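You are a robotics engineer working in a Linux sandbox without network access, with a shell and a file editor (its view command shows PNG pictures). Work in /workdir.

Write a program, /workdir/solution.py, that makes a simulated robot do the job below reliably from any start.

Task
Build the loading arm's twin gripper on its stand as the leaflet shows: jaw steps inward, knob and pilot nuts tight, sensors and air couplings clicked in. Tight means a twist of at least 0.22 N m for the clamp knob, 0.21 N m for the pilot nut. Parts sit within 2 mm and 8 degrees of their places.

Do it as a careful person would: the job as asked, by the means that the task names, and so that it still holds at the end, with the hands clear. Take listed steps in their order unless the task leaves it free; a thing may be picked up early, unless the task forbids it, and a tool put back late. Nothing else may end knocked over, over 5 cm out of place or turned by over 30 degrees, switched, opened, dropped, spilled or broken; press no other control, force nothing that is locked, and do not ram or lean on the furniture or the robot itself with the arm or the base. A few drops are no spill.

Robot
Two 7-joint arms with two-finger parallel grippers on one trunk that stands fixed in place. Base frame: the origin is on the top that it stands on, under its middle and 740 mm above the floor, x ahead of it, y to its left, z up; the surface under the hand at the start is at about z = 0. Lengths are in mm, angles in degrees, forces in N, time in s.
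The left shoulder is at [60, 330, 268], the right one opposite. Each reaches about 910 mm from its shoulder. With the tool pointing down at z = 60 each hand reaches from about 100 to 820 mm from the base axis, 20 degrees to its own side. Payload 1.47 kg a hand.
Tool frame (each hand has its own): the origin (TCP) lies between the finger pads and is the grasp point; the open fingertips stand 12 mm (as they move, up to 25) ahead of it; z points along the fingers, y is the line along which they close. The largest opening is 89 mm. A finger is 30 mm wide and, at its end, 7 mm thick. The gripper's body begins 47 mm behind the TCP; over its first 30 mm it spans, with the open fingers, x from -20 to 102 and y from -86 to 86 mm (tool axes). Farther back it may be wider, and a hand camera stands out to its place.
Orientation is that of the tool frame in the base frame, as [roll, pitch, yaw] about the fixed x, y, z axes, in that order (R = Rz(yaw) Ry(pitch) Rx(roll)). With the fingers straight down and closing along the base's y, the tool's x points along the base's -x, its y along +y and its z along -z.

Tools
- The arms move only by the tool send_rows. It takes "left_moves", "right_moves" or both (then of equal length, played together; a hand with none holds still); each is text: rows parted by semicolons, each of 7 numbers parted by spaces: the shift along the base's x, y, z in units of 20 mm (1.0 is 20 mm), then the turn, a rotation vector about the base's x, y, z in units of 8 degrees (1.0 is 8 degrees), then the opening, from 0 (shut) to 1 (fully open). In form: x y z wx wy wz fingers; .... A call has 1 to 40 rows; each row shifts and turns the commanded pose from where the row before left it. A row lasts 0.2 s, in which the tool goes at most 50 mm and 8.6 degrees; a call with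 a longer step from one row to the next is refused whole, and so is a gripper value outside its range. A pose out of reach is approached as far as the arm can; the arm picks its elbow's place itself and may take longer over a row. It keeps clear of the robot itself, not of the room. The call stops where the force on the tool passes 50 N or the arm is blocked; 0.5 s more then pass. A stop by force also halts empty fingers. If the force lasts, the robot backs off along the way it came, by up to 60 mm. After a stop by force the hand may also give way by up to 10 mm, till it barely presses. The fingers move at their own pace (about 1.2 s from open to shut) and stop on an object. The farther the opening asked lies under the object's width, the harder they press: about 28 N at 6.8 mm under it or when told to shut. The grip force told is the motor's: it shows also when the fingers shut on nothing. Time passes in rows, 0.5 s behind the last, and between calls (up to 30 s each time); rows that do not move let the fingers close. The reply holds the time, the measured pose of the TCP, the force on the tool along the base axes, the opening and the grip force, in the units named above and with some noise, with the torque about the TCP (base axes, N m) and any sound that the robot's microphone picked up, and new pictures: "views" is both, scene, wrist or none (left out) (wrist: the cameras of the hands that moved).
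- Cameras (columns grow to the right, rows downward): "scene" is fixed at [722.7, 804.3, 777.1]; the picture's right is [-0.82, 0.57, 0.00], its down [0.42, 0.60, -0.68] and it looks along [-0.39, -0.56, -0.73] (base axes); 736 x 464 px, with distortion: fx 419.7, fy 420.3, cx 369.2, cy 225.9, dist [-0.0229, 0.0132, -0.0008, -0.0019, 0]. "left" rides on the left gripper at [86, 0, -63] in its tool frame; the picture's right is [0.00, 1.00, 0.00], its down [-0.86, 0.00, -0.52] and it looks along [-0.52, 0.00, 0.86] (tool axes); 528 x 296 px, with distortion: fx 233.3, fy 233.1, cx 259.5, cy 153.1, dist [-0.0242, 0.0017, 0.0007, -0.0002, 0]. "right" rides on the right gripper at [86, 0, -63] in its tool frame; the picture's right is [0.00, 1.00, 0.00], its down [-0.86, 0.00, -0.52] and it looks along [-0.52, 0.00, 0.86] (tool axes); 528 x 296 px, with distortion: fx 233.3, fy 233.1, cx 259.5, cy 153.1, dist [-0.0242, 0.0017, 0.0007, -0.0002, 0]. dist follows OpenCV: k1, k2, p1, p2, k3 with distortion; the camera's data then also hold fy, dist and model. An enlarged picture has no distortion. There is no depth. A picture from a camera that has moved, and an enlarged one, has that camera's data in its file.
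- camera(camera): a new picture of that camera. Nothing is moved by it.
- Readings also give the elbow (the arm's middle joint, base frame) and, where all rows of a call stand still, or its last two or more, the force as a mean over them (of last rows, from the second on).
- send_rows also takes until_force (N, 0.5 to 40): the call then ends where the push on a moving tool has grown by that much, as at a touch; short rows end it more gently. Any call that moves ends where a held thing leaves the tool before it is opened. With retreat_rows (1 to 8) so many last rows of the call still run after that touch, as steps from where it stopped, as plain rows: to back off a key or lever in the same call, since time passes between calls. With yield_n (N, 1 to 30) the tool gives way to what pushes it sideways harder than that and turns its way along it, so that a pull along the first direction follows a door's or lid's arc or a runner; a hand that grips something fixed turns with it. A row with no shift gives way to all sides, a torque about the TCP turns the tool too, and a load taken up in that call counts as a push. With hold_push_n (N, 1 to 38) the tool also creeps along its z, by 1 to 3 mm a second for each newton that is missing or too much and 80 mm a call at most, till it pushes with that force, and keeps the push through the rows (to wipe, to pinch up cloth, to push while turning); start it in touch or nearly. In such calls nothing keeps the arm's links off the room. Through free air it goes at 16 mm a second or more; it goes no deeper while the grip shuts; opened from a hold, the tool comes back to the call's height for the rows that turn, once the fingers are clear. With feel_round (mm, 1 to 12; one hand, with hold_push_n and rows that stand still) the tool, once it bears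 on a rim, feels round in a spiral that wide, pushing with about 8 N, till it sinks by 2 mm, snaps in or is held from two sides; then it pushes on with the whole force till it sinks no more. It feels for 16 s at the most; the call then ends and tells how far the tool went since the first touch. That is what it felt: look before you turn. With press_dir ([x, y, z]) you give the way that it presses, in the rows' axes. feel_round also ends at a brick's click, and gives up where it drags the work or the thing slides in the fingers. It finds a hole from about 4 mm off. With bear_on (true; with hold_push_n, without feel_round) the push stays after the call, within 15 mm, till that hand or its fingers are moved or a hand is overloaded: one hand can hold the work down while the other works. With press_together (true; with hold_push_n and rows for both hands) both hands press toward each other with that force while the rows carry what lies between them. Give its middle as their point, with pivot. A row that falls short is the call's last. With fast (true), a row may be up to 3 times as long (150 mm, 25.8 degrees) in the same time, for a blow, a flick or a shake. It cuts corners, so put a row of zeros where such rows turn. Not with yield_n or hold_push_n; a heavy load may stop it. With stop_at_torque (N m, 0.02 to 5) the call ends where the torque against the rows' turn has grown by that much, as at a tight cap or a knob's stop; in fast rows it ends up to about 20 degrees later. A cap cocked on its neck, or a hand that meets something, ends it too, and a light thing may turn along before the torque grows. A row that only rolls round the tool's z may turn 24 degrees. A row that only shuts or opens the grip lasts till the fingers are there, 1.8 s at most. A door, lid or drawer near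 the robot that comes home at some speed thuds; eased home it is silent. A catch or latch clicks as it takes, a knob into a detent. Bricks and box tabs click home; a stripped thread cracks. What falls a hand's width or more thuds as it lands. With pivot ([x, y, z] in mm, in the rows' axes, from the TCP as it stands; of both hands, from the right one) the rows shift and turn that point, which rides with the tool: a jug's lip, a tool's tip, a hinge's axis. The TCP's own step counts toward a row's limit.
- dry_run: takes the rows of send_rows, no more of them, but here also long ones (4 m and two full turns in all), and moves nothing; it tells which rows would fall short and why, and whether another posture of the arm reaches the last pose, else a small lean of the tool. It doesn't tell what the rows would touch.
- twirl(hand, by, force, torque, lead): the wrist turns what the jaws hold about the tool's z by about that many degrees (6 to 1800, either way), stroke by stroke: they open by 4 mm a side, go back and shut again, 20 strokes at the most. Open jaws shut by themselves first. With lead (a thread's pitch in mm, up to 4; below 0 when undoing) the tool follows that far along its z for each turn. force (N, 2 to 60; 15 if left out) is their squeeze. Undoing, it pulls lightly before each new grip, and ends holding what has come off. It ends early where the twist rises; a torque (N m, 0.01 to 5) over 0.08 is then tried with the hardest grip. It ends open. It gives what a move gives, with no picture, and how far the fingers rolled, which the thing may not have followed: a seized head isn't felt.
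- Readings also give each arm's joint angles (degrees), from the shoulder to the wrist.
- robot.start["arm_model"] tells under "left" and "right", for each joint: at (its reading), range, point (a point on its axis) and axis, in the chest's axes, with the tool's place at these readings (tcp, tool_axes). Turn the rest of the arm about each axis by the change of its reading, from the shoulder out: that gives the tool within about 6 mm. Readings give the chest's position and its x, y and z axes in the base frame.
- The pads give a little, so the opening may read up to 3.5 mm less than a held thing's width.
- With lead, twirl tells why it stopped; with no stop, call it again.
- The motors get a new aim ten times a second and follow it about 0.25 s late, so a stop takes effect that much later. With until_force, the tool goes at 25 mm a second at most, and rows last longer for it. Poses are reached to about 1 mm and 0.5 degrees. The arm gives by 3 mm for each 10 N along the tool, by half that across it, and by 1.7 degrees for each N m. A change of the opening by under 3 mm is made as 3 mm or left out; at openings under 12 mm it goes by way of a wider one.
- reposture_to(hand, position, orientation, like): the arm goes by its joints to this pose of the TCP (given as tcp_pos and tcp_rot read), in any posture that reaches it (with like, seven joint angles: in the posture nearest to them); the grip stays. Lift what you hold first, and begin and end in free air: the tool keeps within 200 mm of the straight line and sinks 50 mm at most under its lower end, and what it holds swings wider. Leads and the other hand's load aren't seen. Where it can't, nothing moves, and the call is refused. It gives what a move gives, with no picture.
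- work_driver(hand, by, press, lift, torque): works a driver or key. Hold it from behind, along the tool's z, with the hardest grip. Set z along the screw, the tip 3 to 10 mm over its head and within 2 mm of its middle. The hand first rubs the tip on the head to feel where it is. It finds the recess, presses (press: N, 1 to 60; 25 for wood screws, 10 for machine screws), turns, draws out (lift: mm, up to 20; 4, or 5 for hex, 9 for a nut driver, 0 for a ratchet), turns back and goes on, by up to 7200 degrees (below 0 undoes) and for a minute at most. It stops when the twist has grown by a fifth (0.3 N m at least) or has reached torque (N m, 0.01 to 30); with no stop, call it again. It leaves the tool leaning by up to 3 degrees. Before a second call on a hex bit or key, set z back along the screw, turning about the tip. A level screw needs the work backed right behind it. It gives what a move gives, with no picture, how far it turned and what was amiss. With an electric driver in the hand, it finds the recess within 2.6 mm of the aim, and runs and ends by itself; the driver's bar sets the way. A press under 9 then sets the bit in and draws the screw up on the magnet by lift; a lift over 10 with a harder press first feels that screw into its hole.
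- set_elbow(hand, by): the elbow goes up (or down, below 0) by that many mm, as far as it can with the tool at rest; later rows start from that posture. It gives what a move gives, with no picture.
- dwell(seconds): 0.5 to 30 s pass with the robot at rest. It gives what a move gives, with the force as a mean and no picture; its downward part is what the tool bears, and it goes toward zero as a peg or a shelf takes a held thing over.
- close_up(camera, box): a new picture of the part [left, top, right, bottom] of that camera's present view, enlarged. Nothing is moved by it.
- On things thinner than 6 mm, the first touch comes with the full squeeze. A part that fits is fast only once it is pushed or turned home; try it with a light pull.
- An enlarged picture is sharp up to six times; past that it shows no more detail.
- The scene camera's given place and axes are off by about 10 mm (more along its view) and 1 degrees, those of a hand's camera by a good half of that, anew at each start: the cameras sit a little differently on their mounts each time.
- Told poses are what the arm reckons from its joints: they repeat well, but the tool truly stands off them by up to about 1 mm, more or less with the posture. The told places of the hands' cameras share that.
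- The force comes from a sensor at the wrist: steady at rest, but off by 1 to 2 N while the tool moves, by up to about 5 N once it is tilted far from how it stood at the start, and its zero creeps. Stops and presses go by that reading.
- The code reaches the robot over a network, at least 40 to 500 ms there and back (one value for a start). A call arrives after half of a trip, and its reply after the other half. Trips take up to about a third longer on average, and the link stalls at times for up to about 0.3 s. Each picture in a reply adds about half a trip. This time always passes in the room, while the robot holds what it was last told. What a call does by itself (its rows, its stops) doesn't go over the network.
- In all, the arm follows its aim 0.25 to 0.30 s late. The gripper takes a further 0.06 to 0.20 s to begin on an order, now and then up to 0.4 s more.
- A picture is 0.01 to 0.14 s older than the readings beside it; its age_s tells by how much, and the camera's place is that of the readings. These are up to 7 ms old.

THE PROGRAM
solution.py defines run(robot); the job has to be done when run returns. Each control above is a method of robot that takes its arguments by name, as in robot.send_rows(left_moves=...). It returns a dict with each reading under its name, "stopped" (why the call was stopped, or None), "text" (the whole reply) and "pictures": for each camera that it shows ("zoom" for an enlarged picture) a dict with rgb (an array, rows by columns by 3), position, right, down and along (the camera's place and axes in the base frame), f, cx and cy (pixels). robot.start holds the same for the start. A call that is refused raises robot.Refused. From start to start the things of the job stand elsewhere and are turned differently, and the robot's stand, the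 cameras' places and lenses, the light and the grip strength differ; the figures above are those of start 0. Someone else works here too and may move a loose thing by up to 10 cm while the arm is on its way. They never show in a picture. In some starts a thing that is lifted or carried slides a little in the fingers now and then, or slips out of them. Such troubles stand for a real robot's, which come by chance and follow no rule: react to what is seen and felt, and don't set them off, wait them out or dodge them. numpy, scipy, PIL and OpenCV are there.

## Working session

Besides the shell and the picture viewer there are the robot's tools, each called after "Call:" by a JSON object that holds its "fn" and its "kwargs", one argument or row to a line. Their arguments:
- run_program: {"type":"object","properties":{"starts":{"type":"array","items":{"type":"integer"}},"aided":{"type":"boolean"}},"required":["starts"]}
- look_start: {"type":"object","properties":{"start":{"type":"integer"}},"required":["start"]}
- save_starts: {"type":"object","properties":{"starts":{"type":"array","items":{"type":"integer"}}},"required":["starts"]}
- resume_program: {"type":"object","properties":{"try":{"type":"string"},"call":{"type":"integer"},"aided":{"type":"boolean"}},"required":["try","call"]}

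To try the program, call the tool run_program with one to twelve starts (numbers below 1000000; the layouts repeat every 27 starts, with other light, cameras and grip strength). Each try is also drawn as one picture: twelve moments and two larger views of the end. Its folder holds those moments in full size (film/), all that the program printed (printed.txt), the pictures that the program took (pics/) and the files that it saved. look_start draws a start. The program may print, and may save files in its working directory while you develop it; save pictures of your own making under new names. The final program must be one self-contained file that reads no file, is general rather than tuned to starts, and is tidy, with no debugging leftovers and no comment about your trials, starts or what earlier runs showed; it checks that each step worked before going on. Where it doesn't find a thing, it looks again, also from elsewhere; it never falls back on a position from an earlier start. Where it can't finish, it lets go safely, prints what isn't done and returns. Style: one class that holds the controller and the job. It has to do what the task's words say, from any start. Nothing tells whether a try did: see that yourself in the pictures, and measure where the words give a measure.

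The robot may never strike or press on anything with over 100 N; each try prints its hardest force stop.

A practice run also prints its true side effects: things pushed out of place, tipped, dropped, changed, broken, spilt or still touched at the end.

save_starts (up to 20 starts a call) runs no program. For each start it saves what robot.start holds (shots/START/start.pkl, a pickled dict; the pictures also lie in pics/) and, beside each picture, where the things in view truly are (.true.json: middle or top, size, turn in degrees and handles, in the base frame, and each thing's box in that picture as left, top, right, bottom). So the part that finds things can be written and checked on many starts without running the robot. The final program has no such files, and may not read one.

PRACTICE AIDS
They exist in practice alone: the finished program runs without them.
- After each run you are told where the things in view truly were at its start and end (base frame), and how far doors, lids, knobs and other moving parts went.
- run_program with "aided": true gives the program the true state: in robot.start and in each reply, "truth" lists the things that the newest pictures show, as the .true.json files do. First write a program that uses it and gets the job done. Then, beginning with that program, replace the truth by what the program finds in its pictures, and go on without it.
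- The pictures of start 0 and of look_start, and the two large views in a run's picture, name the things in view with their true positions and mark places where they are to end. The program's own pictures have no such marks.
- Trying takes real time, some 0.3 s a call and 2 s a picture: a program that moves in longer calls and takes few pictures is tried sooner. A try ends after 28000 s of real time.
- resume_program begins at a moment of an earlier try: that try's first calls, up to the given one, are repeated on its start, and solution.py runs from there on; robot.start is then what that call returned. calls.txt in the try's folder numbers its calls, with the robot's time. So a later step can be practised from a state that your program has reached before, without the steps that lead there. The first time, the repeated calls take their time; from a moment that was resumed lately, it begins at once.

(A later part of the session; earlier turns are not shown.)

```bash
cd /workdir && wc -l src/*.py && ls runs | tail -30 && free -m
```

```text
  225 src/a_geometry.py
  133 src/b_models.py
  193 src/c_arm.py
  107 src/d_vision.py
  321 src/e_detect.py
  128 src/f_plan.py
  693 src/m_controller.py
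 1800 total
002_start1
003_start0
004_start0
005_start0
006_start0
007_start0
007_start1
007_start4
007_start8
008_start0
008_start1
009_start1
009_start4
009_start7
009_start8
010_start8
011_start8
012_start0
012_start1
012_start10
012_start2
012_start4
012_start5
012_start7
012_start8
               total        used        free      shared  buff/cache   available
Mem:            3984         346        3309          13         550        3637
Swap:              0           0           0
```

```bash
cd /workdir && cat src/m_controller.py
```

```text
# ---------------------------------------------------------------- the controller and the job

BIG_THINGS = {'bar': 'blue', 'rack': 'white', 'rest': 'wood'}
TWIST = 0.3                 # N m, with a margin over what counts as tight
LEAD = 2.6                  # mm a turn
ARM_GIVE = 0.15             # mm for each newton across the tool


class Setback(Exception):
    """A step did not go as planned."""


class GripperBuilder:
    """Drives the two arms and builds the twin gripper."""

    def __init__(self, robot):
        self.robot = robot
        self.readings = dict(robot.start)
        self.start_pictures = robot.start['pictures']
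        self.aim = {hand: self.tool(hand) for hand in HANDS}    # the commanded poses
        self.arrivals = dict.fromkeys(HANDS, 1)                 # how many readings each aim rests on
        self.opening = dict.fromkeys(HANDS, FULL_OPENING)
        self.mounts = {}                                        # the cameras' measured places on the tools
        self.bench = self.stand = self.leaflet = None
        self.main, self.side = HANDS                            # the assembling and the helping hand
        self.hand = self.main                                   # the hand that is at work
        self.things = []                                        # what lies on the bench
        self.built = []                                         # the steps that are done
        self.held = None
        self.lost = []                                          # places round which something has to be sought
        self.shunned = []                                       # hands and tool poses that have failed
        self.random = np.random.default_rng(0)

    # ------------------------------------------------------------ moving

    def call(self, control, **arguments):
        try:
            reply = getattr(self.robot, control)(**arguments)
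        except self.robot.Refused as refusal:
            raise Setback(f'{control} was refused: {refusal}') from refusal
        self.readings.update(reply)
        return reply

    def tool(self, hand=None):
        hand = hand or self.hand
        return frame(*self.readings[f'{hand}_tcp_pos'], *self.readings[f'{hand}_tcp_rot'])

    def width(self):
        return self.readings[f'{self.hand}_width']

    def force(self):
        return np.array(self.readings[f'{self.hand}_contact_force'])

    def joints(self):
        return self.readings[f'{self.hand}_joint angles']

    def reset_aim(self):
        self.aim[self.hand], self.arrivals[self.hand] = self.tool(), 0

    def follow(self, poses, opening=None, **options):
        """Takes the tool through poses that lie a row apart; tells whether it got to the last."""
        hand = self.hand
        if opening is not None:
            self.opening[hand] = opening
        for first in range(0, len(poses), 40):
            batch = poses[first:first + 40]
            moves = {f'{hand}_moves': rows(self.aim[hand], batch, self.opening[hand])}
            stopped = self.call('send_rows', views='none', **moves, **options)['stopped']
            shift, angle = gap(self.tool(), batch[-1])
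            arrived = not stopped and shift < 5 and angle < 3
            if arrived and not options:
                self.arrivals[hand] += 1
                self.aim[hand] = blend(batch[-1], self.tool(), 1 / min(self.arrivals[hand], 4))
            elif arrived and 'hold_push_n' not in options:
                self.aim[hand] = batch[-1]
            else:
                self.reset_aim()
            self.check_hold()
            if not arrived:
                return False
        return True

    def go(self, goal, stride=40.0, **options):
        return self.follow(line(self.aim[self.hand], goal, stride), **options)

    def rise(self, height):
        """Lifts the tool straight up, gently at first."""
        start = self.aim[self.hand]
        return self.follow([raised(start, min(height, h)) for h in (4, 12, *np.arange(28, height + 16, 16))])

    def set_fingers(self, opening):
        self.follow([self.aim[self.hand]], opening)

    def check_hold(self):
        if self.held and self.width() < self.held['width'] - 5:
            kind, self.held = self.held['kind'], None
            self.lost.append(self.tool()[:3, 3])
            raise Setback(f'the {kind} slipped out of the fingers')

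    def assembly(self):
        """The solids of the stand and of what is built on it, in the stand's frame."""
        return MODELS['stand'] + [dict(solid, pose=seat @ solid['pose'])
                                  for kind, seat in self.built for solid in MODELS[kind]]

    def fixtures(self):
        """Bounding shapes of the robot's trunk, the leaflet, the wall and the stand with all on it."""
        return np.vstack([bounds(TRUNK, frame()), *OWN_BASE.values(), bounds(WALL, self.bench), bounds(EASEL, self.leaflet),
                          bounds(self.assembly(), self.stand)])

    def obstacles(self, hand, but=None):
        """Bounding shapes of all that a hand and its arm must keep clear of."""
        idle = other(hand)
        tool, elbow = self.tool(idle), np.array(self.readings[f'{idle}_elbow'])
        if idle == self.hand and self.mounts:
            tool = self.resting_poses(idle)[0]
            elbow = posture(idle, tool)[1]
        balls = np.array([(0, 0, -40, 90), (80, 0, -80, 45), (0, 0, -140, 70), (0, 0, -230, 65)], float)
        balls[:, :3] = place(tool, balls[:, :3])
        found = posture(idle, tool)
        balls = np.vstack([balls, arm_balls(idle, elbow, found[2] if found else balls[-1, :3])])
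        arm = [post(r, z - r, z + r, 'white', x, y) for x, y, z, r in balls]
        return np.vstack([bounds(TRUNK + arm, frame()), OWN_BASE[idle], bounds(WALL, self.bench), bounds(EASEL, self.leaflet),
                          bounds(self.assembly(), self.stand)]
                         + [thing['boxes'] for thing in self.things if thing is not but])

    def travel(self, goals, opening=None):
        """Takes the hand by a free way to the first of the goals that it can get to; tells whether it did."""
        hand = self.hand
        bar_known = self.built or self.known('bar') or self.held
        unseen = bounds([block(-2000, 2000, -2000, 2000, -50, 47 if bar_known else 110, 'white')], frame())
        boxes = np.vstack([self.obstacles(hand), unseen])
        balls = np.vstack([hand_balls(round(width)) for width in (self.width(), opening or self.width())])
        if self.held:
            points = place(self.held['pose'], part_points(self.held['kind']))
            balls = np.vstack([balls, np.c_[points, np.zeros(len(points))]])
        for goal in goals:
            poses = route(hand, self.aim[hand], self.joints()[6], goal, balls, boxes)
            if poses:
                self.arrivals[hand] = 0
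                arrived = self.follow(poses, opening)
                self.lift_elbow()
                if arrived:
                    return True
        return False

    def lift_elbow(self):
        """Brings the elbow back over the arm, where the arm's model expects it."""
        if abs(self.joints()[2]) > 25:
            self.call('set_elbow', hand=self.hand, by=250)
            self.reset_aim()

    def unwind(self):
        """Turns the hand's camera away from its own arm, which leaves the wrist free both ways."""
        terms = arm_terms(self.hand, self.tool(), 0)
        goal = arm_pose(self.hand, [terms[0], np.clip(terms[1], 260, 520), max(terms[2], 340), 0, 0, 0])
        angles = Rotation.from_matrix(goal[:3, :3]).as_euler('xyz', degrees=True)
        self.call('reposture_to', hand=self.hand, position=goal[:3, 3].tolist(), orientation=angles.tolist(),
                  like=posture(self.hand, goal)[0].tolist())
        self.reset_aim()

    def resting_poses(self, hand):
        """Poses that fold an arm up high; first those away from the other arm, the stand and the wall."""
        def merit(pose):
            wall = min(420 - place(inverse(self.bench), pose[:3, 3])[1], 130)
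            return 10 * wall + gap(pose, self.bench)[0] + np.linalg.norm(pose[:3, 3] - SHOULDERS[other(hand)])

        return sorted((arm_pose(hand, [bearing, 380, 740, 0, -70, 0]) for bearing in range(-90, 91, 15)),
                      key=merit, reverse=True)

    def park(self):
        if not self.travel(self.resting_poses(self.hand)):
            raise Setback(f'the {self.hand} arm finds no way to rest')

    def use(self, hand):
        """Gets the other arm out of the way and a hand ready to work."""
        if hand != self.hand:
            self.park()
            self.hand = hand
        if hand not in self.mounts:
            self.calibrate()

    # ------------------------------------------------------------ looking

    def look(self, point=None, zoom=1.0, middle=None):
        """An enlarged picture from the hand's camera, about a point or a pixel."""
        wide, mount = self.start_pictures[self.hand], self.mounts.get(self.hand, CAMERA_MOUNT)
        size = np.array(wide['rgb'].shape[1::-1], float)
        if point is not None:
            local = place(inverse(self.tool() @ mount), point)
            middle = [wide['cx'], wide['cy']] + wide['f'] * local[:2] / max(local[2], 1)
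        corner = np.clip((size / 2 if middle is None else middle) - size / zoom / 2, 0, size - size / zoom)
        box = np.r_[corner, corner + size / zoom].tolist()
        picture = self.call('close_up', camera=self.hand, box=box)['pictures']['zoom']
        tool, opening = self.tool(), self.width()
        fingers = bounds(finger_solids(opening) + knuckle_solids(opening), tool)
        return dict(view_of(picture, tool @ mount, fingers), tool=tool, opening=opening)

    def find_stand(self):
        """Finds the stand roughly in the scene's picture; the leaflet stands on its far side."""
        picture = self.start_pictures['scene']
        for _ in range(3):
            view = with_evidence(view_of(picture, camera_pose(picture), NOTHING), np.zeros(3))
            for pose in rough_poses([view], 'stand', 'green')[:1]:
                self.stand = self.bench = pose
                self.leaflet = pose @ frame(y=190)
                self.main, self.side = sorted(HANDS, key=lambda hand: place(inverse(self.bench), SHOULDERS[hand])[1])
                return
            picture = self.call('camera', camera='scene')['pictures']['scene']
        raise Setback('the stand is not in sight')

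    def calibrate(self):
        """Measures the camera's place on the hand, and the stand's, from views of the fingers and the stand."""
        outward = heading(self.stand[:3, 3] - SHOULDERS[self.hand])
        fingers, sights = [], []
        for along, yaw, lean in ((0, 0, 15), (-60, -70, 0), (60, -135, -10), (60, 70, 25), (-60, 135, 5)):
            point = place(self.stand, [along, 0, 20])
            if self.travel([vantage(point, outward + yaw * less, lean + more, distance) for less, more, distance
                            in ((1, 0, 230), (1, -lean, 240), (0.8, -lean, 260), (0.5, 20, 260))], FULL_OPENING):
                fingers.append(self.look(zoom=1.7, middle=(260, 235)))
                sights.append(self.look())
        if not sights:
            raise Setback(f'the {self.hand} hand cannot get over the stand')
        mount = pose_of(np.median([rough_mount(view)[:3, 3] for view in fingers], axis=0), CAMERA_MOUNT[:3, :3])
        views = [with_evidence(dict(view, pose=view['tool'] @ mount), self.stand[:3, 3]) for view in sights]
        stand = big_thing(views, 'stand', lies_about('stand', self.stand), 45)
        if not stand:
            raise Setback('the stand does not look as expected')
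        mount, stand, share = calibrated(mount, fingers, sights, stand['pose'])
        if share < 0.3:
            raise Setback(f'the {self.hand} camera cannot be measured')
        self.mounts[self.hand] = mount
        if self.hand == self.main:
            self.stand = stand
            self.bench = min((stand, stand @ frame(yaw=180)), key=lambda pose: gap(pose, self.bench)[1])

    def find_leaflet(self):
        """Measures where the leaflet stands, which the arms must keep clear of."""
        middle, facing = place(self.bench, [0, 260, 110]), heading(self.bench[:, 1])
        for turned in (150, -150, 180, 120, -120, 90, -90):
            if self.travel([vantage(middle, facing + turned, lean, 400) for lean in (-20, -10, 0)], FULL_OPENING):
                view = self.look()
                rough = leaflet_in(with_evidence(view, middle), self.bench)
                pose, share = fit_pose([view], LEAFLET, rough, [6, 6, 0, 0, 0, 2], [6, 4, 4, 3, 2, 2])
                if share > 0.36:
                    self.leaflet = pose
                    return
        raise Setback('the leaflet is not in sight')

    def on_bench(self, points):
        along, across, _ = place(inverse(self.bench), points).T
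        return (along > -600) & (along < 720) & (across > -330) & (across < 440)

    def bench_points(self, spacing):
        """Points all over the free part of the bench."""
        points = place(self.bench, list(itertools.product(
            np.arange(-560, 681, spacing), np.arange(-300, 401, spacing), [10])))
        return points[(distances(self.fixtures(), points).min(0) > 15) & (points[:, 0] > -60)]

    def known(self, kind):
        return [thing for thing in self.things if thing['kind'] == kind]

    def missing(self):
        """The kinds of thing of which fewer are accounted for than there are."""
        wanted = dict(COUNTS, bar=1, rest=int(bool(self.built)))
        found = [thing['kind'] for thing in self.things] + [kind for kind, _ in self.built]
        return [kind for kind, count in wanted.items() if found.count(kind) < count]

    def forget(self, things):
        self.things = [thing for thing in self.things if not any(thing is gone for gone in things)]

    def blockers(self):
        return np.vstack([self.fixtures()] + [thing['boxes'] for thing in self.things if thing['kind'] in BIG_THINGS])

    def take_in_big_things(self, views):
        for kind, colour in BIG_THINGS.items():
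            if not self.known(kind) and not (kind == 'bar' and self.built):
                for pose in rough_poses(views, kind, colour, self.blockers()):
                    thing = big_thing(views, kind, lies_about(kind, pose), 18, self.blockers())
                    if thing:
                        self.things.append(thing)
                        break

    def take_in(self, view, shown=0.8):
        """Brings the list of loose parts up to date with a view, where it shows them as well as any before."""
        boxes, eye = self.blockers(), view['pose'][:3, 3]
        loose = [thing for thing in self.things if thing['kind'] in COUNTS]
        stale = [thing for thing in loose if shown_share(view, thing['kind'], thing['pose'], boxes) > shown
                 and np.linalg.norm(thing['pose'][:3, 3] - eye) < max(250, 1.1 * thing['range'])]
< truncated lines 289-389 >
...rd:
                    plans.append(dict(plan, hand=hand, thing=thing, goal=goal, cost=plan['cost'] + onward['cost']))
                if len(plans) > 8:
                    break
            if plans:
                return min(plans, key=lambda plan: plan['cost'])
        return None

    def plan_for(self, kind, seat):
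        """The best plan to take a part to its seat or, failing that, to a better place; or None."""
        seatings, things = self.seatings(kind, seat), self.known(kind)
        takes = [self.takes(self.main, thing) for thing in things]
        plans = [dict(plan, hand=self.main, thing=thing, goal=None) for thing, take in zip(things, takes)
                 for plan in [cheapest(kind, take, seatings)] if plan]
        for hand in (self.hand, other(self.hand)):
            for thing in things:
                if min([np.inf] + [plan['cost'] - 45 * (plan['goal'] is not None) for plan in plans]) > 90:
                    plan = self.plan_move(hand, thing, self.takes(hand, thing), seatings)
                    plans += [dict(plan, cost=plan['cost'] + 20)] if plan else []
        return min(plans, key=lambda plan: plan['cost'], default=None)

    def plan_room(self, kind):
        """A plan to move a neighbour away from a part that cannot be taken; or None."""
        for thing in self.known(kind):
            for near in self.things:
                if near is not thing and near['kind'] in COUNTS and gap(near['pose'], thing['pose'])[0] < 75:
                    for hand in (self.hand, other(self.hand)):
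                        plan = self.plan_move(hand, near, self.takes(hand, near))
                        if plan:
                            return plan
        return None

    def choose(self, kind, seat):
        """A plan for getting a part; while there is none, the hands take turns at searching the bench."""
        searches = [(hand, farthest) for farthest in (560, 440) for hand in (self.main, self.side)]
        while True:
            while self.lost and self.missing():
                self.search_round(self.lost.pop())
            self.lost.clear()
            plan = self.plan_for(kind, seat) or self.plan_room(kind)
            if plan:
                return plan
            if not searches:
                raise Setback(f'no {kind} is found that can be taken')
            hand, farthest = searches.pop(0)
            self.use(hand)
            self.search(self.bench_points(40), farthest)

    # ------------------------------------------------------------ handling

    def approach(self, plan):
        """Brings a hand over a part and suits the plan to how it is seen to lie; returns the plan, or None."""
        self.use(plan['hand'])
        for _ in range(3):
            over = raised(plan['take']['tool'], STANDOFF)
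            there = self.travel([over], FULL_OPENING) or self.travel([over], plan['take']['opening'])
            thing = there and self.inspect(plan['thing'])
            takes = thing and self.takes(self.hand, thing)[1](plan['grip'])
            if not takes:
                break
            plan = dict(plan, thing=thing, take=takes[0])
            if np.less(gap(raised(takes[0]['tool'], STANDOFF), self.tool()), (15, 25)).all():
                return plan
        self.shunned.append((self.hand, plan['take']['tool']))
        return None

    def fetch(self, kind, seat):
        """Gets a part into the main hand, held so that it can go to its seat; returns the stances there."""
        for _ in range(10):
            plan = self.approach(self.choose(kind, seat))
            if plan:
                self.grasp(plan)
                if plan['goal'] is None:
                    return plan['puts']
                self.put_down(plan['puts'])
        raise Setback(f'no {kind} can be got')

    def grasp(self, plan):
        """Comes down round a part, shuts the fingers on it and lifts it."""
        thing, tool = plan['thing'], plan['take']['tool']
        kind, grip = thing['kind'], grips(thing['kind'])[plan['grip']]
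        self.shunned.append((self.hand, tool))
        over = raised(tool, STANDOFF - 8)
        self.follow(line(self.aim[self.hand], over) + [over] * 4, plan['take']['opening'])
        self.go(tool, 5, until_force=7)
        if gap(self.tool(), tool)[0] > 2.5:
            raise Setback(f'the fingers do not get round the {kind}')
        self.set_fingers(0)
        narrowest = grip['width'] if plan['goal'] is None else min(hold[2] for hold in HOLDS[kind])
        if not narrowest - 4 < self.width() < grip['width'] + 2.5:
            raise Setback(f'the {kind} is not between the pads as planned')
        self.shunned.pop()
        self.forget([thing])
        missed = place(inverse(self.tool()), tool[:3, 3]) * [1, 0, 1]
        self.held = dict(kind=kind, grip=plan['grip'], width=self.width(), origin=thing['pose'],
                         pose=frame(*missed) @ inverse(grip['pose']))
        self.rise(STANDOFF + 6)

    def let_go(self, opening, height):
        self.held = None
        self.set_fingers(opening)
        self.rise(height)

    def put_down(self, puts):
        """Sets the held part on the bench, by the first of some stances that can be got to."""
        for put in puts[:4]:
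            if self.travel([raised(put['tool'], STANDOFF + 6)]):
                self.go(raised(put['tool'], 14), 5, until_force=9)
                self.go(raised(put['tool'], -2), 1.2, until_force=4)
                thing = thing_at(self.held['kind'], self.tool() @ self.held['pose'])
                self.things.append(dict(thing, range=np.inf))
                self.let_go(put['opening'], STANDOFF)
                return
        raise Setback(f'the {self.held["kind"]} cannot be set down')

    def see_held(self, view):
        """Measures how the held part sits in the fingers; tells whether it has slid."""
        kind, pivot = self.held['kind'], frame(z=fingertip(self.width()) - 6)

        def fitted(start, spread):
            def shifted(change):
                return pivot @ nudged(frame(), start + change) @ inverse(pivot) @ self.held['pose']

            sight = view, MODELS[kind], view['fingers'], lambda change: (view['tool'] @ shifted(change), view['pose'])
            change, shares = fit_edges([sight], spread + [2 if kind == 'body' else 0.05], [2.5, 2, 1.5, 1, 1, 0.7])
            return shares[0], shifted(change)

        kept = fitted(np.zeros(6), [0.5, 0.2, 0.3, 0.05, 0.3])
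        slid_ = max((fitted(np.array([x, 0, z, 0, turned, 0]), [2, 0.2, 2, 0.05, 4])
                     for x in (-4, 0, 4) for z in (0, 4, 8) for turned in (-9, 0, 9)), key=lambda fit: fit[0])
        has_slid = slid_[0] > 1.15 * kept[0] + 0.03
        self.held['pose'] = (slid_ if has_slid else kept)[1]
        return has_slid

    def see_stand(self, view, blockers=NOTHING):
        """The stand's pose as one view shows it, free of the arm's error there."""
        stand, share = fit_pose([view], self.assembly(), self.stand, [1.5, 1.5, 0.7, 0, 0, 0.15],
                                [2.5, 2, 1.5, 1, 1, 0.7], blockers)
        return stand if share > 0.2 and gap(stand, self.stand)[0] < 3 else self.stand

    def line_up(self, seat, puts):
        """Brings the held part over its seat; returns the stance in which it will be seated."""
        kind = self.held['kind']
        for put in puts[:4]:
            if self.travel([raised(put['tool'], ENTRY[kind] + HOVER)]):
                break
        else:
            raise Setback(f'the {kind} cannot be brought over its seat')
        part = self.tool() @ self.held['pose']
        spin = min(spins(kind), key=lambda spin: gap(self.stand @ seat @ spin, part)[1])
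        view = self.look((part[:3, 3] + self.stand[:3] @ seat[:, 3]) / 2, 1.0 if kind == 'bar' else 1.4)
        has_slid = self.see_held(view)
        stand = self.see_stand(view, bounds(MODELS[kind], view['tool'] @ self.held['pose']))
        tool = stand @ seat @ spin @ inverse(self.held['pose'])
        if has_slid:
            off_axis = np.hypot(*self.held['pose'][:2, 3]) > 1.5 or tilt(tool) < 178
            room = clearance(self.hand, tool, hand_balls(round(self.width()) + 4), self.obstacles(self.hand))
            if room < 0 or kind in SCREWS and off_axis:
                raise Setback(f'the {kind} has slid in the fingers')
        return dict(put, tool=tool)

    def short_of(self, tool):
        return self.tool()[2, 3] - tool[2, 3]

    def press(self, force, rows=3, **options):
        self.follow([self.aim[self.hand]] * rows, hold_push_n=force, press_dir=[0, 0, -1], **options)

    def slide_home(self, kind, tool):
        """Lowers the held part onto its seat, feeling for the way where it catches."""
        self.go(raised(tool, -3.5), 2.5, until_force=12)
        for twist in (0, 0, 1.5, -3, 4.5, -6):
            if self.short_of(tool) < 2.5:
                return
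            if twist and len(spins(kind)) <= 3:
                self.go(nudged(self.aim[self.hand], np.array([0, 0, 2, 0, 0, twist / (4 if kind == 'bar' else 1)])))
            else:
                self.press(12, feel_round=3)
            self.go(raised(self.aim[self.hand], -3.5 - self.short_of(tool)), 2.5, until_force=14)
        if self.short_of(tool) > 2.5:
            raise Setback(f'the {kind} does not go home')

    def screw_home(self, kind, tool):
        """Sets the held part on its thread and turns it till it is tight."""
        self.go(raised(tool, ENTRY[kind] - 5), 1.5, until_force=5)
        if self.short_of(tool) > ENTRY[kind] + 2.5:
            raise Setback(f'the {kind} does not meet its thread')
        self.held = None
        for _ in range(5):
            stopped = self.call('twirl', hand=self.hand, by=1800, force=20, torque=TWIST, lead=LEAD)['stopped']
            self.reset_aim()
            self.opening[self.hand] = self.width()
            if stopped and 'torque asked' in stopped:
                return
        raise Setback(f'the {kind} does not get tight')

    def push_straight(self, force):
        """Pushes down ever harder, making up for the arm's give to the side; tells whether something snapped in."""
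        hand, start, rest, drift, snapped = self.hand, self.tool(), self.force(), np.zeros(3), False
        for _ in range(10):
            moves = rows(frame(), [frame(*-drift[:2], -3.5)] * 4, self.opening[hand])
            reply = self.call('send_rows', views='none', **{f'{hand}_moves': moves})
            load, snapped = self.force() - rest, 'snap' in reply['text']
            if snapped or reply['stopped'] or load[2] > force:
                break
            drift = drift / 2 + self.tool()[:3, 3] - start[:3, 3] - ARM_GIVE * load
        self.reset_aim()
        return snapped

    def click_home(self, kind, tool):
        """Pushes the held plug into its socket till it snaps in; without a snap, a light pull tries it."""
        self.go(raised(tool, -2), 1.5, until_force=8)
        for _ in range(2):
            if self.short_of(tool) > 7.3:
                self.press(12, feel_round=3)
        if self.short_of(tool) > 7.3:
            raise Setback(f'the {kind} does not find its socket')
        held, self.held = self.held, None
        for _ in range(2):
            if self.push_straight(33):
                return
            self.set_fingers(held['width'] + 6)
            self.go(raised(tool, 5))
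            self.set_fingers(0)
        if self.go(raised(self.aim[self.hand], 9), 1, until_force=6):
            self.held = held
            raise Setback(f'the {kind} does not click in')

    def check_seated(self, kind, seat):
        """Whether a part is seen on its seat."""
        view = self.look(place(self.stand @ seat, MIDDLES[kind]), 1.0 if kind == 'bar' else 1.8)
        stand = self.see_stand(view, bounds(MODELS[kind], self.stand @ seat))
        fits = [fit_pose([view], MODELS[kind], stand @ raised(seat, height), [0.5, 0.5, 1, 1, 1, 3],
                         [2, 1.5, 1, 1, 0.7], bounds(self.assembly(), stand)) for height in (0, 3, 6, 9)]
        return [(round(share, 2), np.round(gap(pose, stand @ seat), 1).tolist()) for pose, share in fits]

    def recover(self):
        """Backs out after a setback, and lays down what the hand still holds."""
        if not self.held:
            self.set_fingers(min(max(self.opening[self.hand], self.width() + 8), FULL_OPENING))
        self.rise(max(10, 165 - self.tool()[2, 3]))
        if self.held:
            kind, boxes = self.held['kind'], self.obstacles(self.hand)
            goals = [self.held['origin']] + [pose_of(spot + self.held['origin'][2, 3] * UP, self.held['origin'][:3, :3])
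                                             for spot in self.free_spots(self.hand, kind)]
            self.put_down([put for goal in goals
                           for put in stances(self.hand, kind, goal, boxes, STANDOFF)[1](self.held['grip'])[:2]])

    # ------------------------------------------------------------ the job

    def prepare(self):
        """Finds the stand, the leaflet and the parts."""
        self.find_stand()
        for self.hand in (self.main, self.side):
            self.unwind()
        self.use(self.main)
        self.find_leaflet()
        self.search(self.bench_points(40))

    def fit(self, kind, seat):
        """One step of the leaflet."""
        put = self.line_up(seat, self.fetch(kind, seat))
        origin = self.held['origin']
        self.shunned.append((self.hand, put['tool']))
        self.go(raised(put['tool'], ENTRY[kind] + 6), 8)
        home = self.screw_home if kind in SCREWS else self.click_home if kind in PLUGS else self.slide_home
        home(kind, put['tool'])
        self.let_go(max(put['opening'], self.width()), ENTRY[kind] + HOVER + 10)
        self.check_seated(kind, seat)
        self.built.append((kind, seat))
        self.shunned.pop()
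        if kind == 'bar':
            self.lost.append(origin[:3, 3])

    def insist(self, step, *arguments):
        """Does a step, backing out and beginning it anew after a setback; tells whether it is done."""
        for attempt in range(6):
            try:
                if attempt:
                    self.recover()
                step(*arguments)
                return True
            except Setback as setback:
                print(f'Setback: {setback}.')
        return False

    def leave(self):
        if self.held or len(self.built) < len(STEPS):
            self.recover()
        self.park()

    def run(self):
        try:
            if self.insist(self.prepare):
                for kind, seat in STEPS[len(self.built):]:
                    if not self.insist(self.fit, kind, seat):
                        break
        finally:
            if self.bench is not None:
                self.insist(self.leave)
            undone = [kind for kind, _ in STEPS[len(self.built):]]
            print(f'Not fitted: {", ".join(undone)}.' if undone else 'The twin gripper is built.')


def run(robot):
    GripperBuilder(robot).run()
```

```bash
cd /workdir && sed -n 280,395p src/m_controller.py
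```

```text
                        self.things.append(thing)
                        break

    def take_in(self, view, shown=0.8):
        """Brings the list of loose parts up to date with a view, where it shows them as well as any before."""
        boxes, eye = self.blockers(), view['pose'][:3, 3]
        loose = [thing for thing in self.things if thing['kind'] in COUNTS]
        stale = [thing for thing in loose if shown_share(view, thing['kind'], thing['pose'], boxes) > shown
                 and np.linalg.norm(thing['pose'][:3, 3] - eye) < max(250, 1.1 * thing['range'])]
        self.forget(stale)
        kept = [thing for thing in self.things if thing['kind'] in COUNTS]
        self.things += [thing for thing in parts_in(view, boxes, kept, self.on_bench) if thing['shown'] > 0.75]
        for old in stale:
            if not overlaps(old, np.vstack([NOTHING] + [thing['boxes'] for thing in self.things])):
                again = examined(view, old['kind'], slid(view, old['kind'], old['pose'], 5, True)[1], boxes)
                if convincing(again, expected=True):
                    self.things.append(again)

    def search(self, points, farthest=560, stops=9):
        """Looks over points of the bench from as few poses as will show them, and takes in what it sees."""
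        hand, boxes = self.hand, self.obstacles(self.hand)
        ring = ((260, 280, 0, 0), (260, 280, 25, 0), (400, 280, 18, 0), (520, 260, 18, 0), (620, 260, 30, 0),
                (700, 280, 45, 0), (300, 260, 10, 90), (300, 260, 10, -90))
        poses = [arm_pose(hand, [bearing + self.random.uniform(-8, 8), radius, height, 0, -lean, roll])
                 for bearing in range(-140, 141, 20) for radius, height, lean, roll in ring]
        poses += [vantage(point, heading(point - SHOULDERS[hand]) + self.random.uniform(-130, 130),
                          self.random.uniform(-5, 20), self.random.uniform(0.6, 0.8) * farthest)
                  for point in self.random.choice(points, 60)]
        poses = [pose for pose in poses if clearance(hand, pose, hand_balls(FULL_OPENING), boxes) > 25]
        covers = np.array([in_sight(pose, points, farthest, boxes) for pose in poses]).reshape(-1, len(points))
        views = []
        while len(views) < 2 * stops and len(poses) and covers.sum(1).max() > len(points) / 120:
            best = np.argmax(covers.sum(1) / [1200 + gap(pose, self.aim[hand])[0] for pose in poses])
            if self.travel([poses[best]], FULL_OPENING):
                covers &= ~covers[best]
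                for corner in ((0, 0), (1000, 0)):
                    view = self.look(zoom=1.5, middle=corner)
                    views.append(with_evidence(view, on_plane(view, np.array(view['image'].shape[1::-1]) / 2, 0), boxes))
            covers[best] = False
        self.take_in_big_things(views)
        for view in views:
            self.take_in(view)

    def search_round(self, point, radius=150):
        points = self.bench_points(25)
        points = points[np.hypot(*(points - point)[:, :2].T) < radius]
        if len(points):
            self.search(points, 400, 3)

    def inspect(self, thing):
        """Looks closely at a thing and its neighbours; returns it as it lies now, or None if it has gone."""
        kind, middle = thing['kind'], place(thing['pose'], MIDDLES[thing['kind']])
        view = with_evidence(self.look(middle, 1.0 if kind == 'bar' else 1.9), middle, self.blockers())
        if kind == 'bar':
            self.forget([thing])
            self.things += filter(None, [big_thing([view], kind, [thing['pose']], 25, self.fixtures())])
        else:
            self.take_in(view, 0.6)
        near = [found for found in self.known(kind) if found is not thing
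                and np.linalg.norm(place(found['pose'], MIDDLES[kind]) - middle) < 12]
        if not near:
            self.lost.append(middle)
        return near[0] if near else None

    # ------------------------------------------------------------ planning

    def bias(self, hand, eager=True):
        """A cost for a stance close to one that has failed and, if eager, for one far from where the hand is."""
        def cost(tool):
            shift, angle = gap(raised(tool, STANDOFF), self.aim[hand])
            likeness = [gap(tool, failed) for who, failed in self.shunned if who == hand]
            return (eager * (min(shift, 60) / 10 + shift / 100 + min(angle, 30) / 10)
                    + sum(8 + 25 * np.exp(-(turned / 40) ** 2) for away, turned in likeness if away < 40))
        return cost

    def takes(self, hand, thing):
        return stances(hand, thing['kind'], thing['pose'], self.obstacles(hand, thing), STANDOFF, bias=self.bias(hand))

    def seatings(self, kind, seat):
        return stances(self.main, kind, self.stand @ seat, self.obstacles(self.main), ENTRY[kind] + HOVER,
                       SEAT_LEAN.get(kind, 1), self.bias(self.main, eager=False))

    def free_spots(self, hand, kind):
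        """Clear places on the bench that both this hand and the main hand reach well, the best first."""
        points = self.bench_points(30)
        along, across, _ = place(inverse(self.bench), points).T
        room = distances(np.vstack([self.fixtures(), self.obstacles(hand)]), points).min(0)
        room -= np.abs(CORNERS[kind] - MIDDLES[kind]).max()
        away = {h: np.hypot(*(points - SHOULDERS[h])[:, :2].T) for h in HANDS}
        merit = np.minimum(room, 80) - np.abs(away[self.main] - 420) / 8 - np.maximum(away[hand] - 500, 0) / 4
        merit[(room < 20) | (across < -220) | (np.abs(along) > 480)] = -np.inf
        spots = []
        while len(spots) < 5 and merit.max() > -np.inf:
            spots.append(points[merit.argmax()] * [1, 1, 0])
            merit[np.linalg.norm(points - spots[-1], axis=1) < 70] = -np.inf
        return spots

    def plan_move(self, hand, thing, takes, seatings=None):
        """A plan to lay a thing down in the clear, as near to its usual way as a hand can turn it; or None."""
        kind, boxes, spots = thing['kind'], self.obstacles(hand, thing), self.free_spots(hand, thing['kind'])
        main_boxes = self.obstacles(self.main, thing)
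        for roll, pitch in RESTING[kind]:
            plans = []
            for spot, yaw in itertools.product(spots, range(0, period(kind, roll, pitch), 30)):
                goal = rested(kind, frame(0, 0, 0, roll, pitch, yaw)[:3, :3], spot)
                plan = cheapest(kind, takes, stances(hand, kind, goal, boxes, STANDOFF))
                onward = dict(cost=0)
                if plan and seatings and lies_as_usual(kind, goal):
                    onward = cheapest(kind, stances(self.main, kind, goal, main_boxes, STANDOFF), seatings)
                if plan and onward:
                    plans.append(dict(plan, hand=hand, thing=thing, goal=goal, cost=plan['cost'] + onward['cost']))
                if len(plans) > 8:
                    break
            if plans:
                return min(plans, key=lambda plan: plan['cost'])
        return None
```

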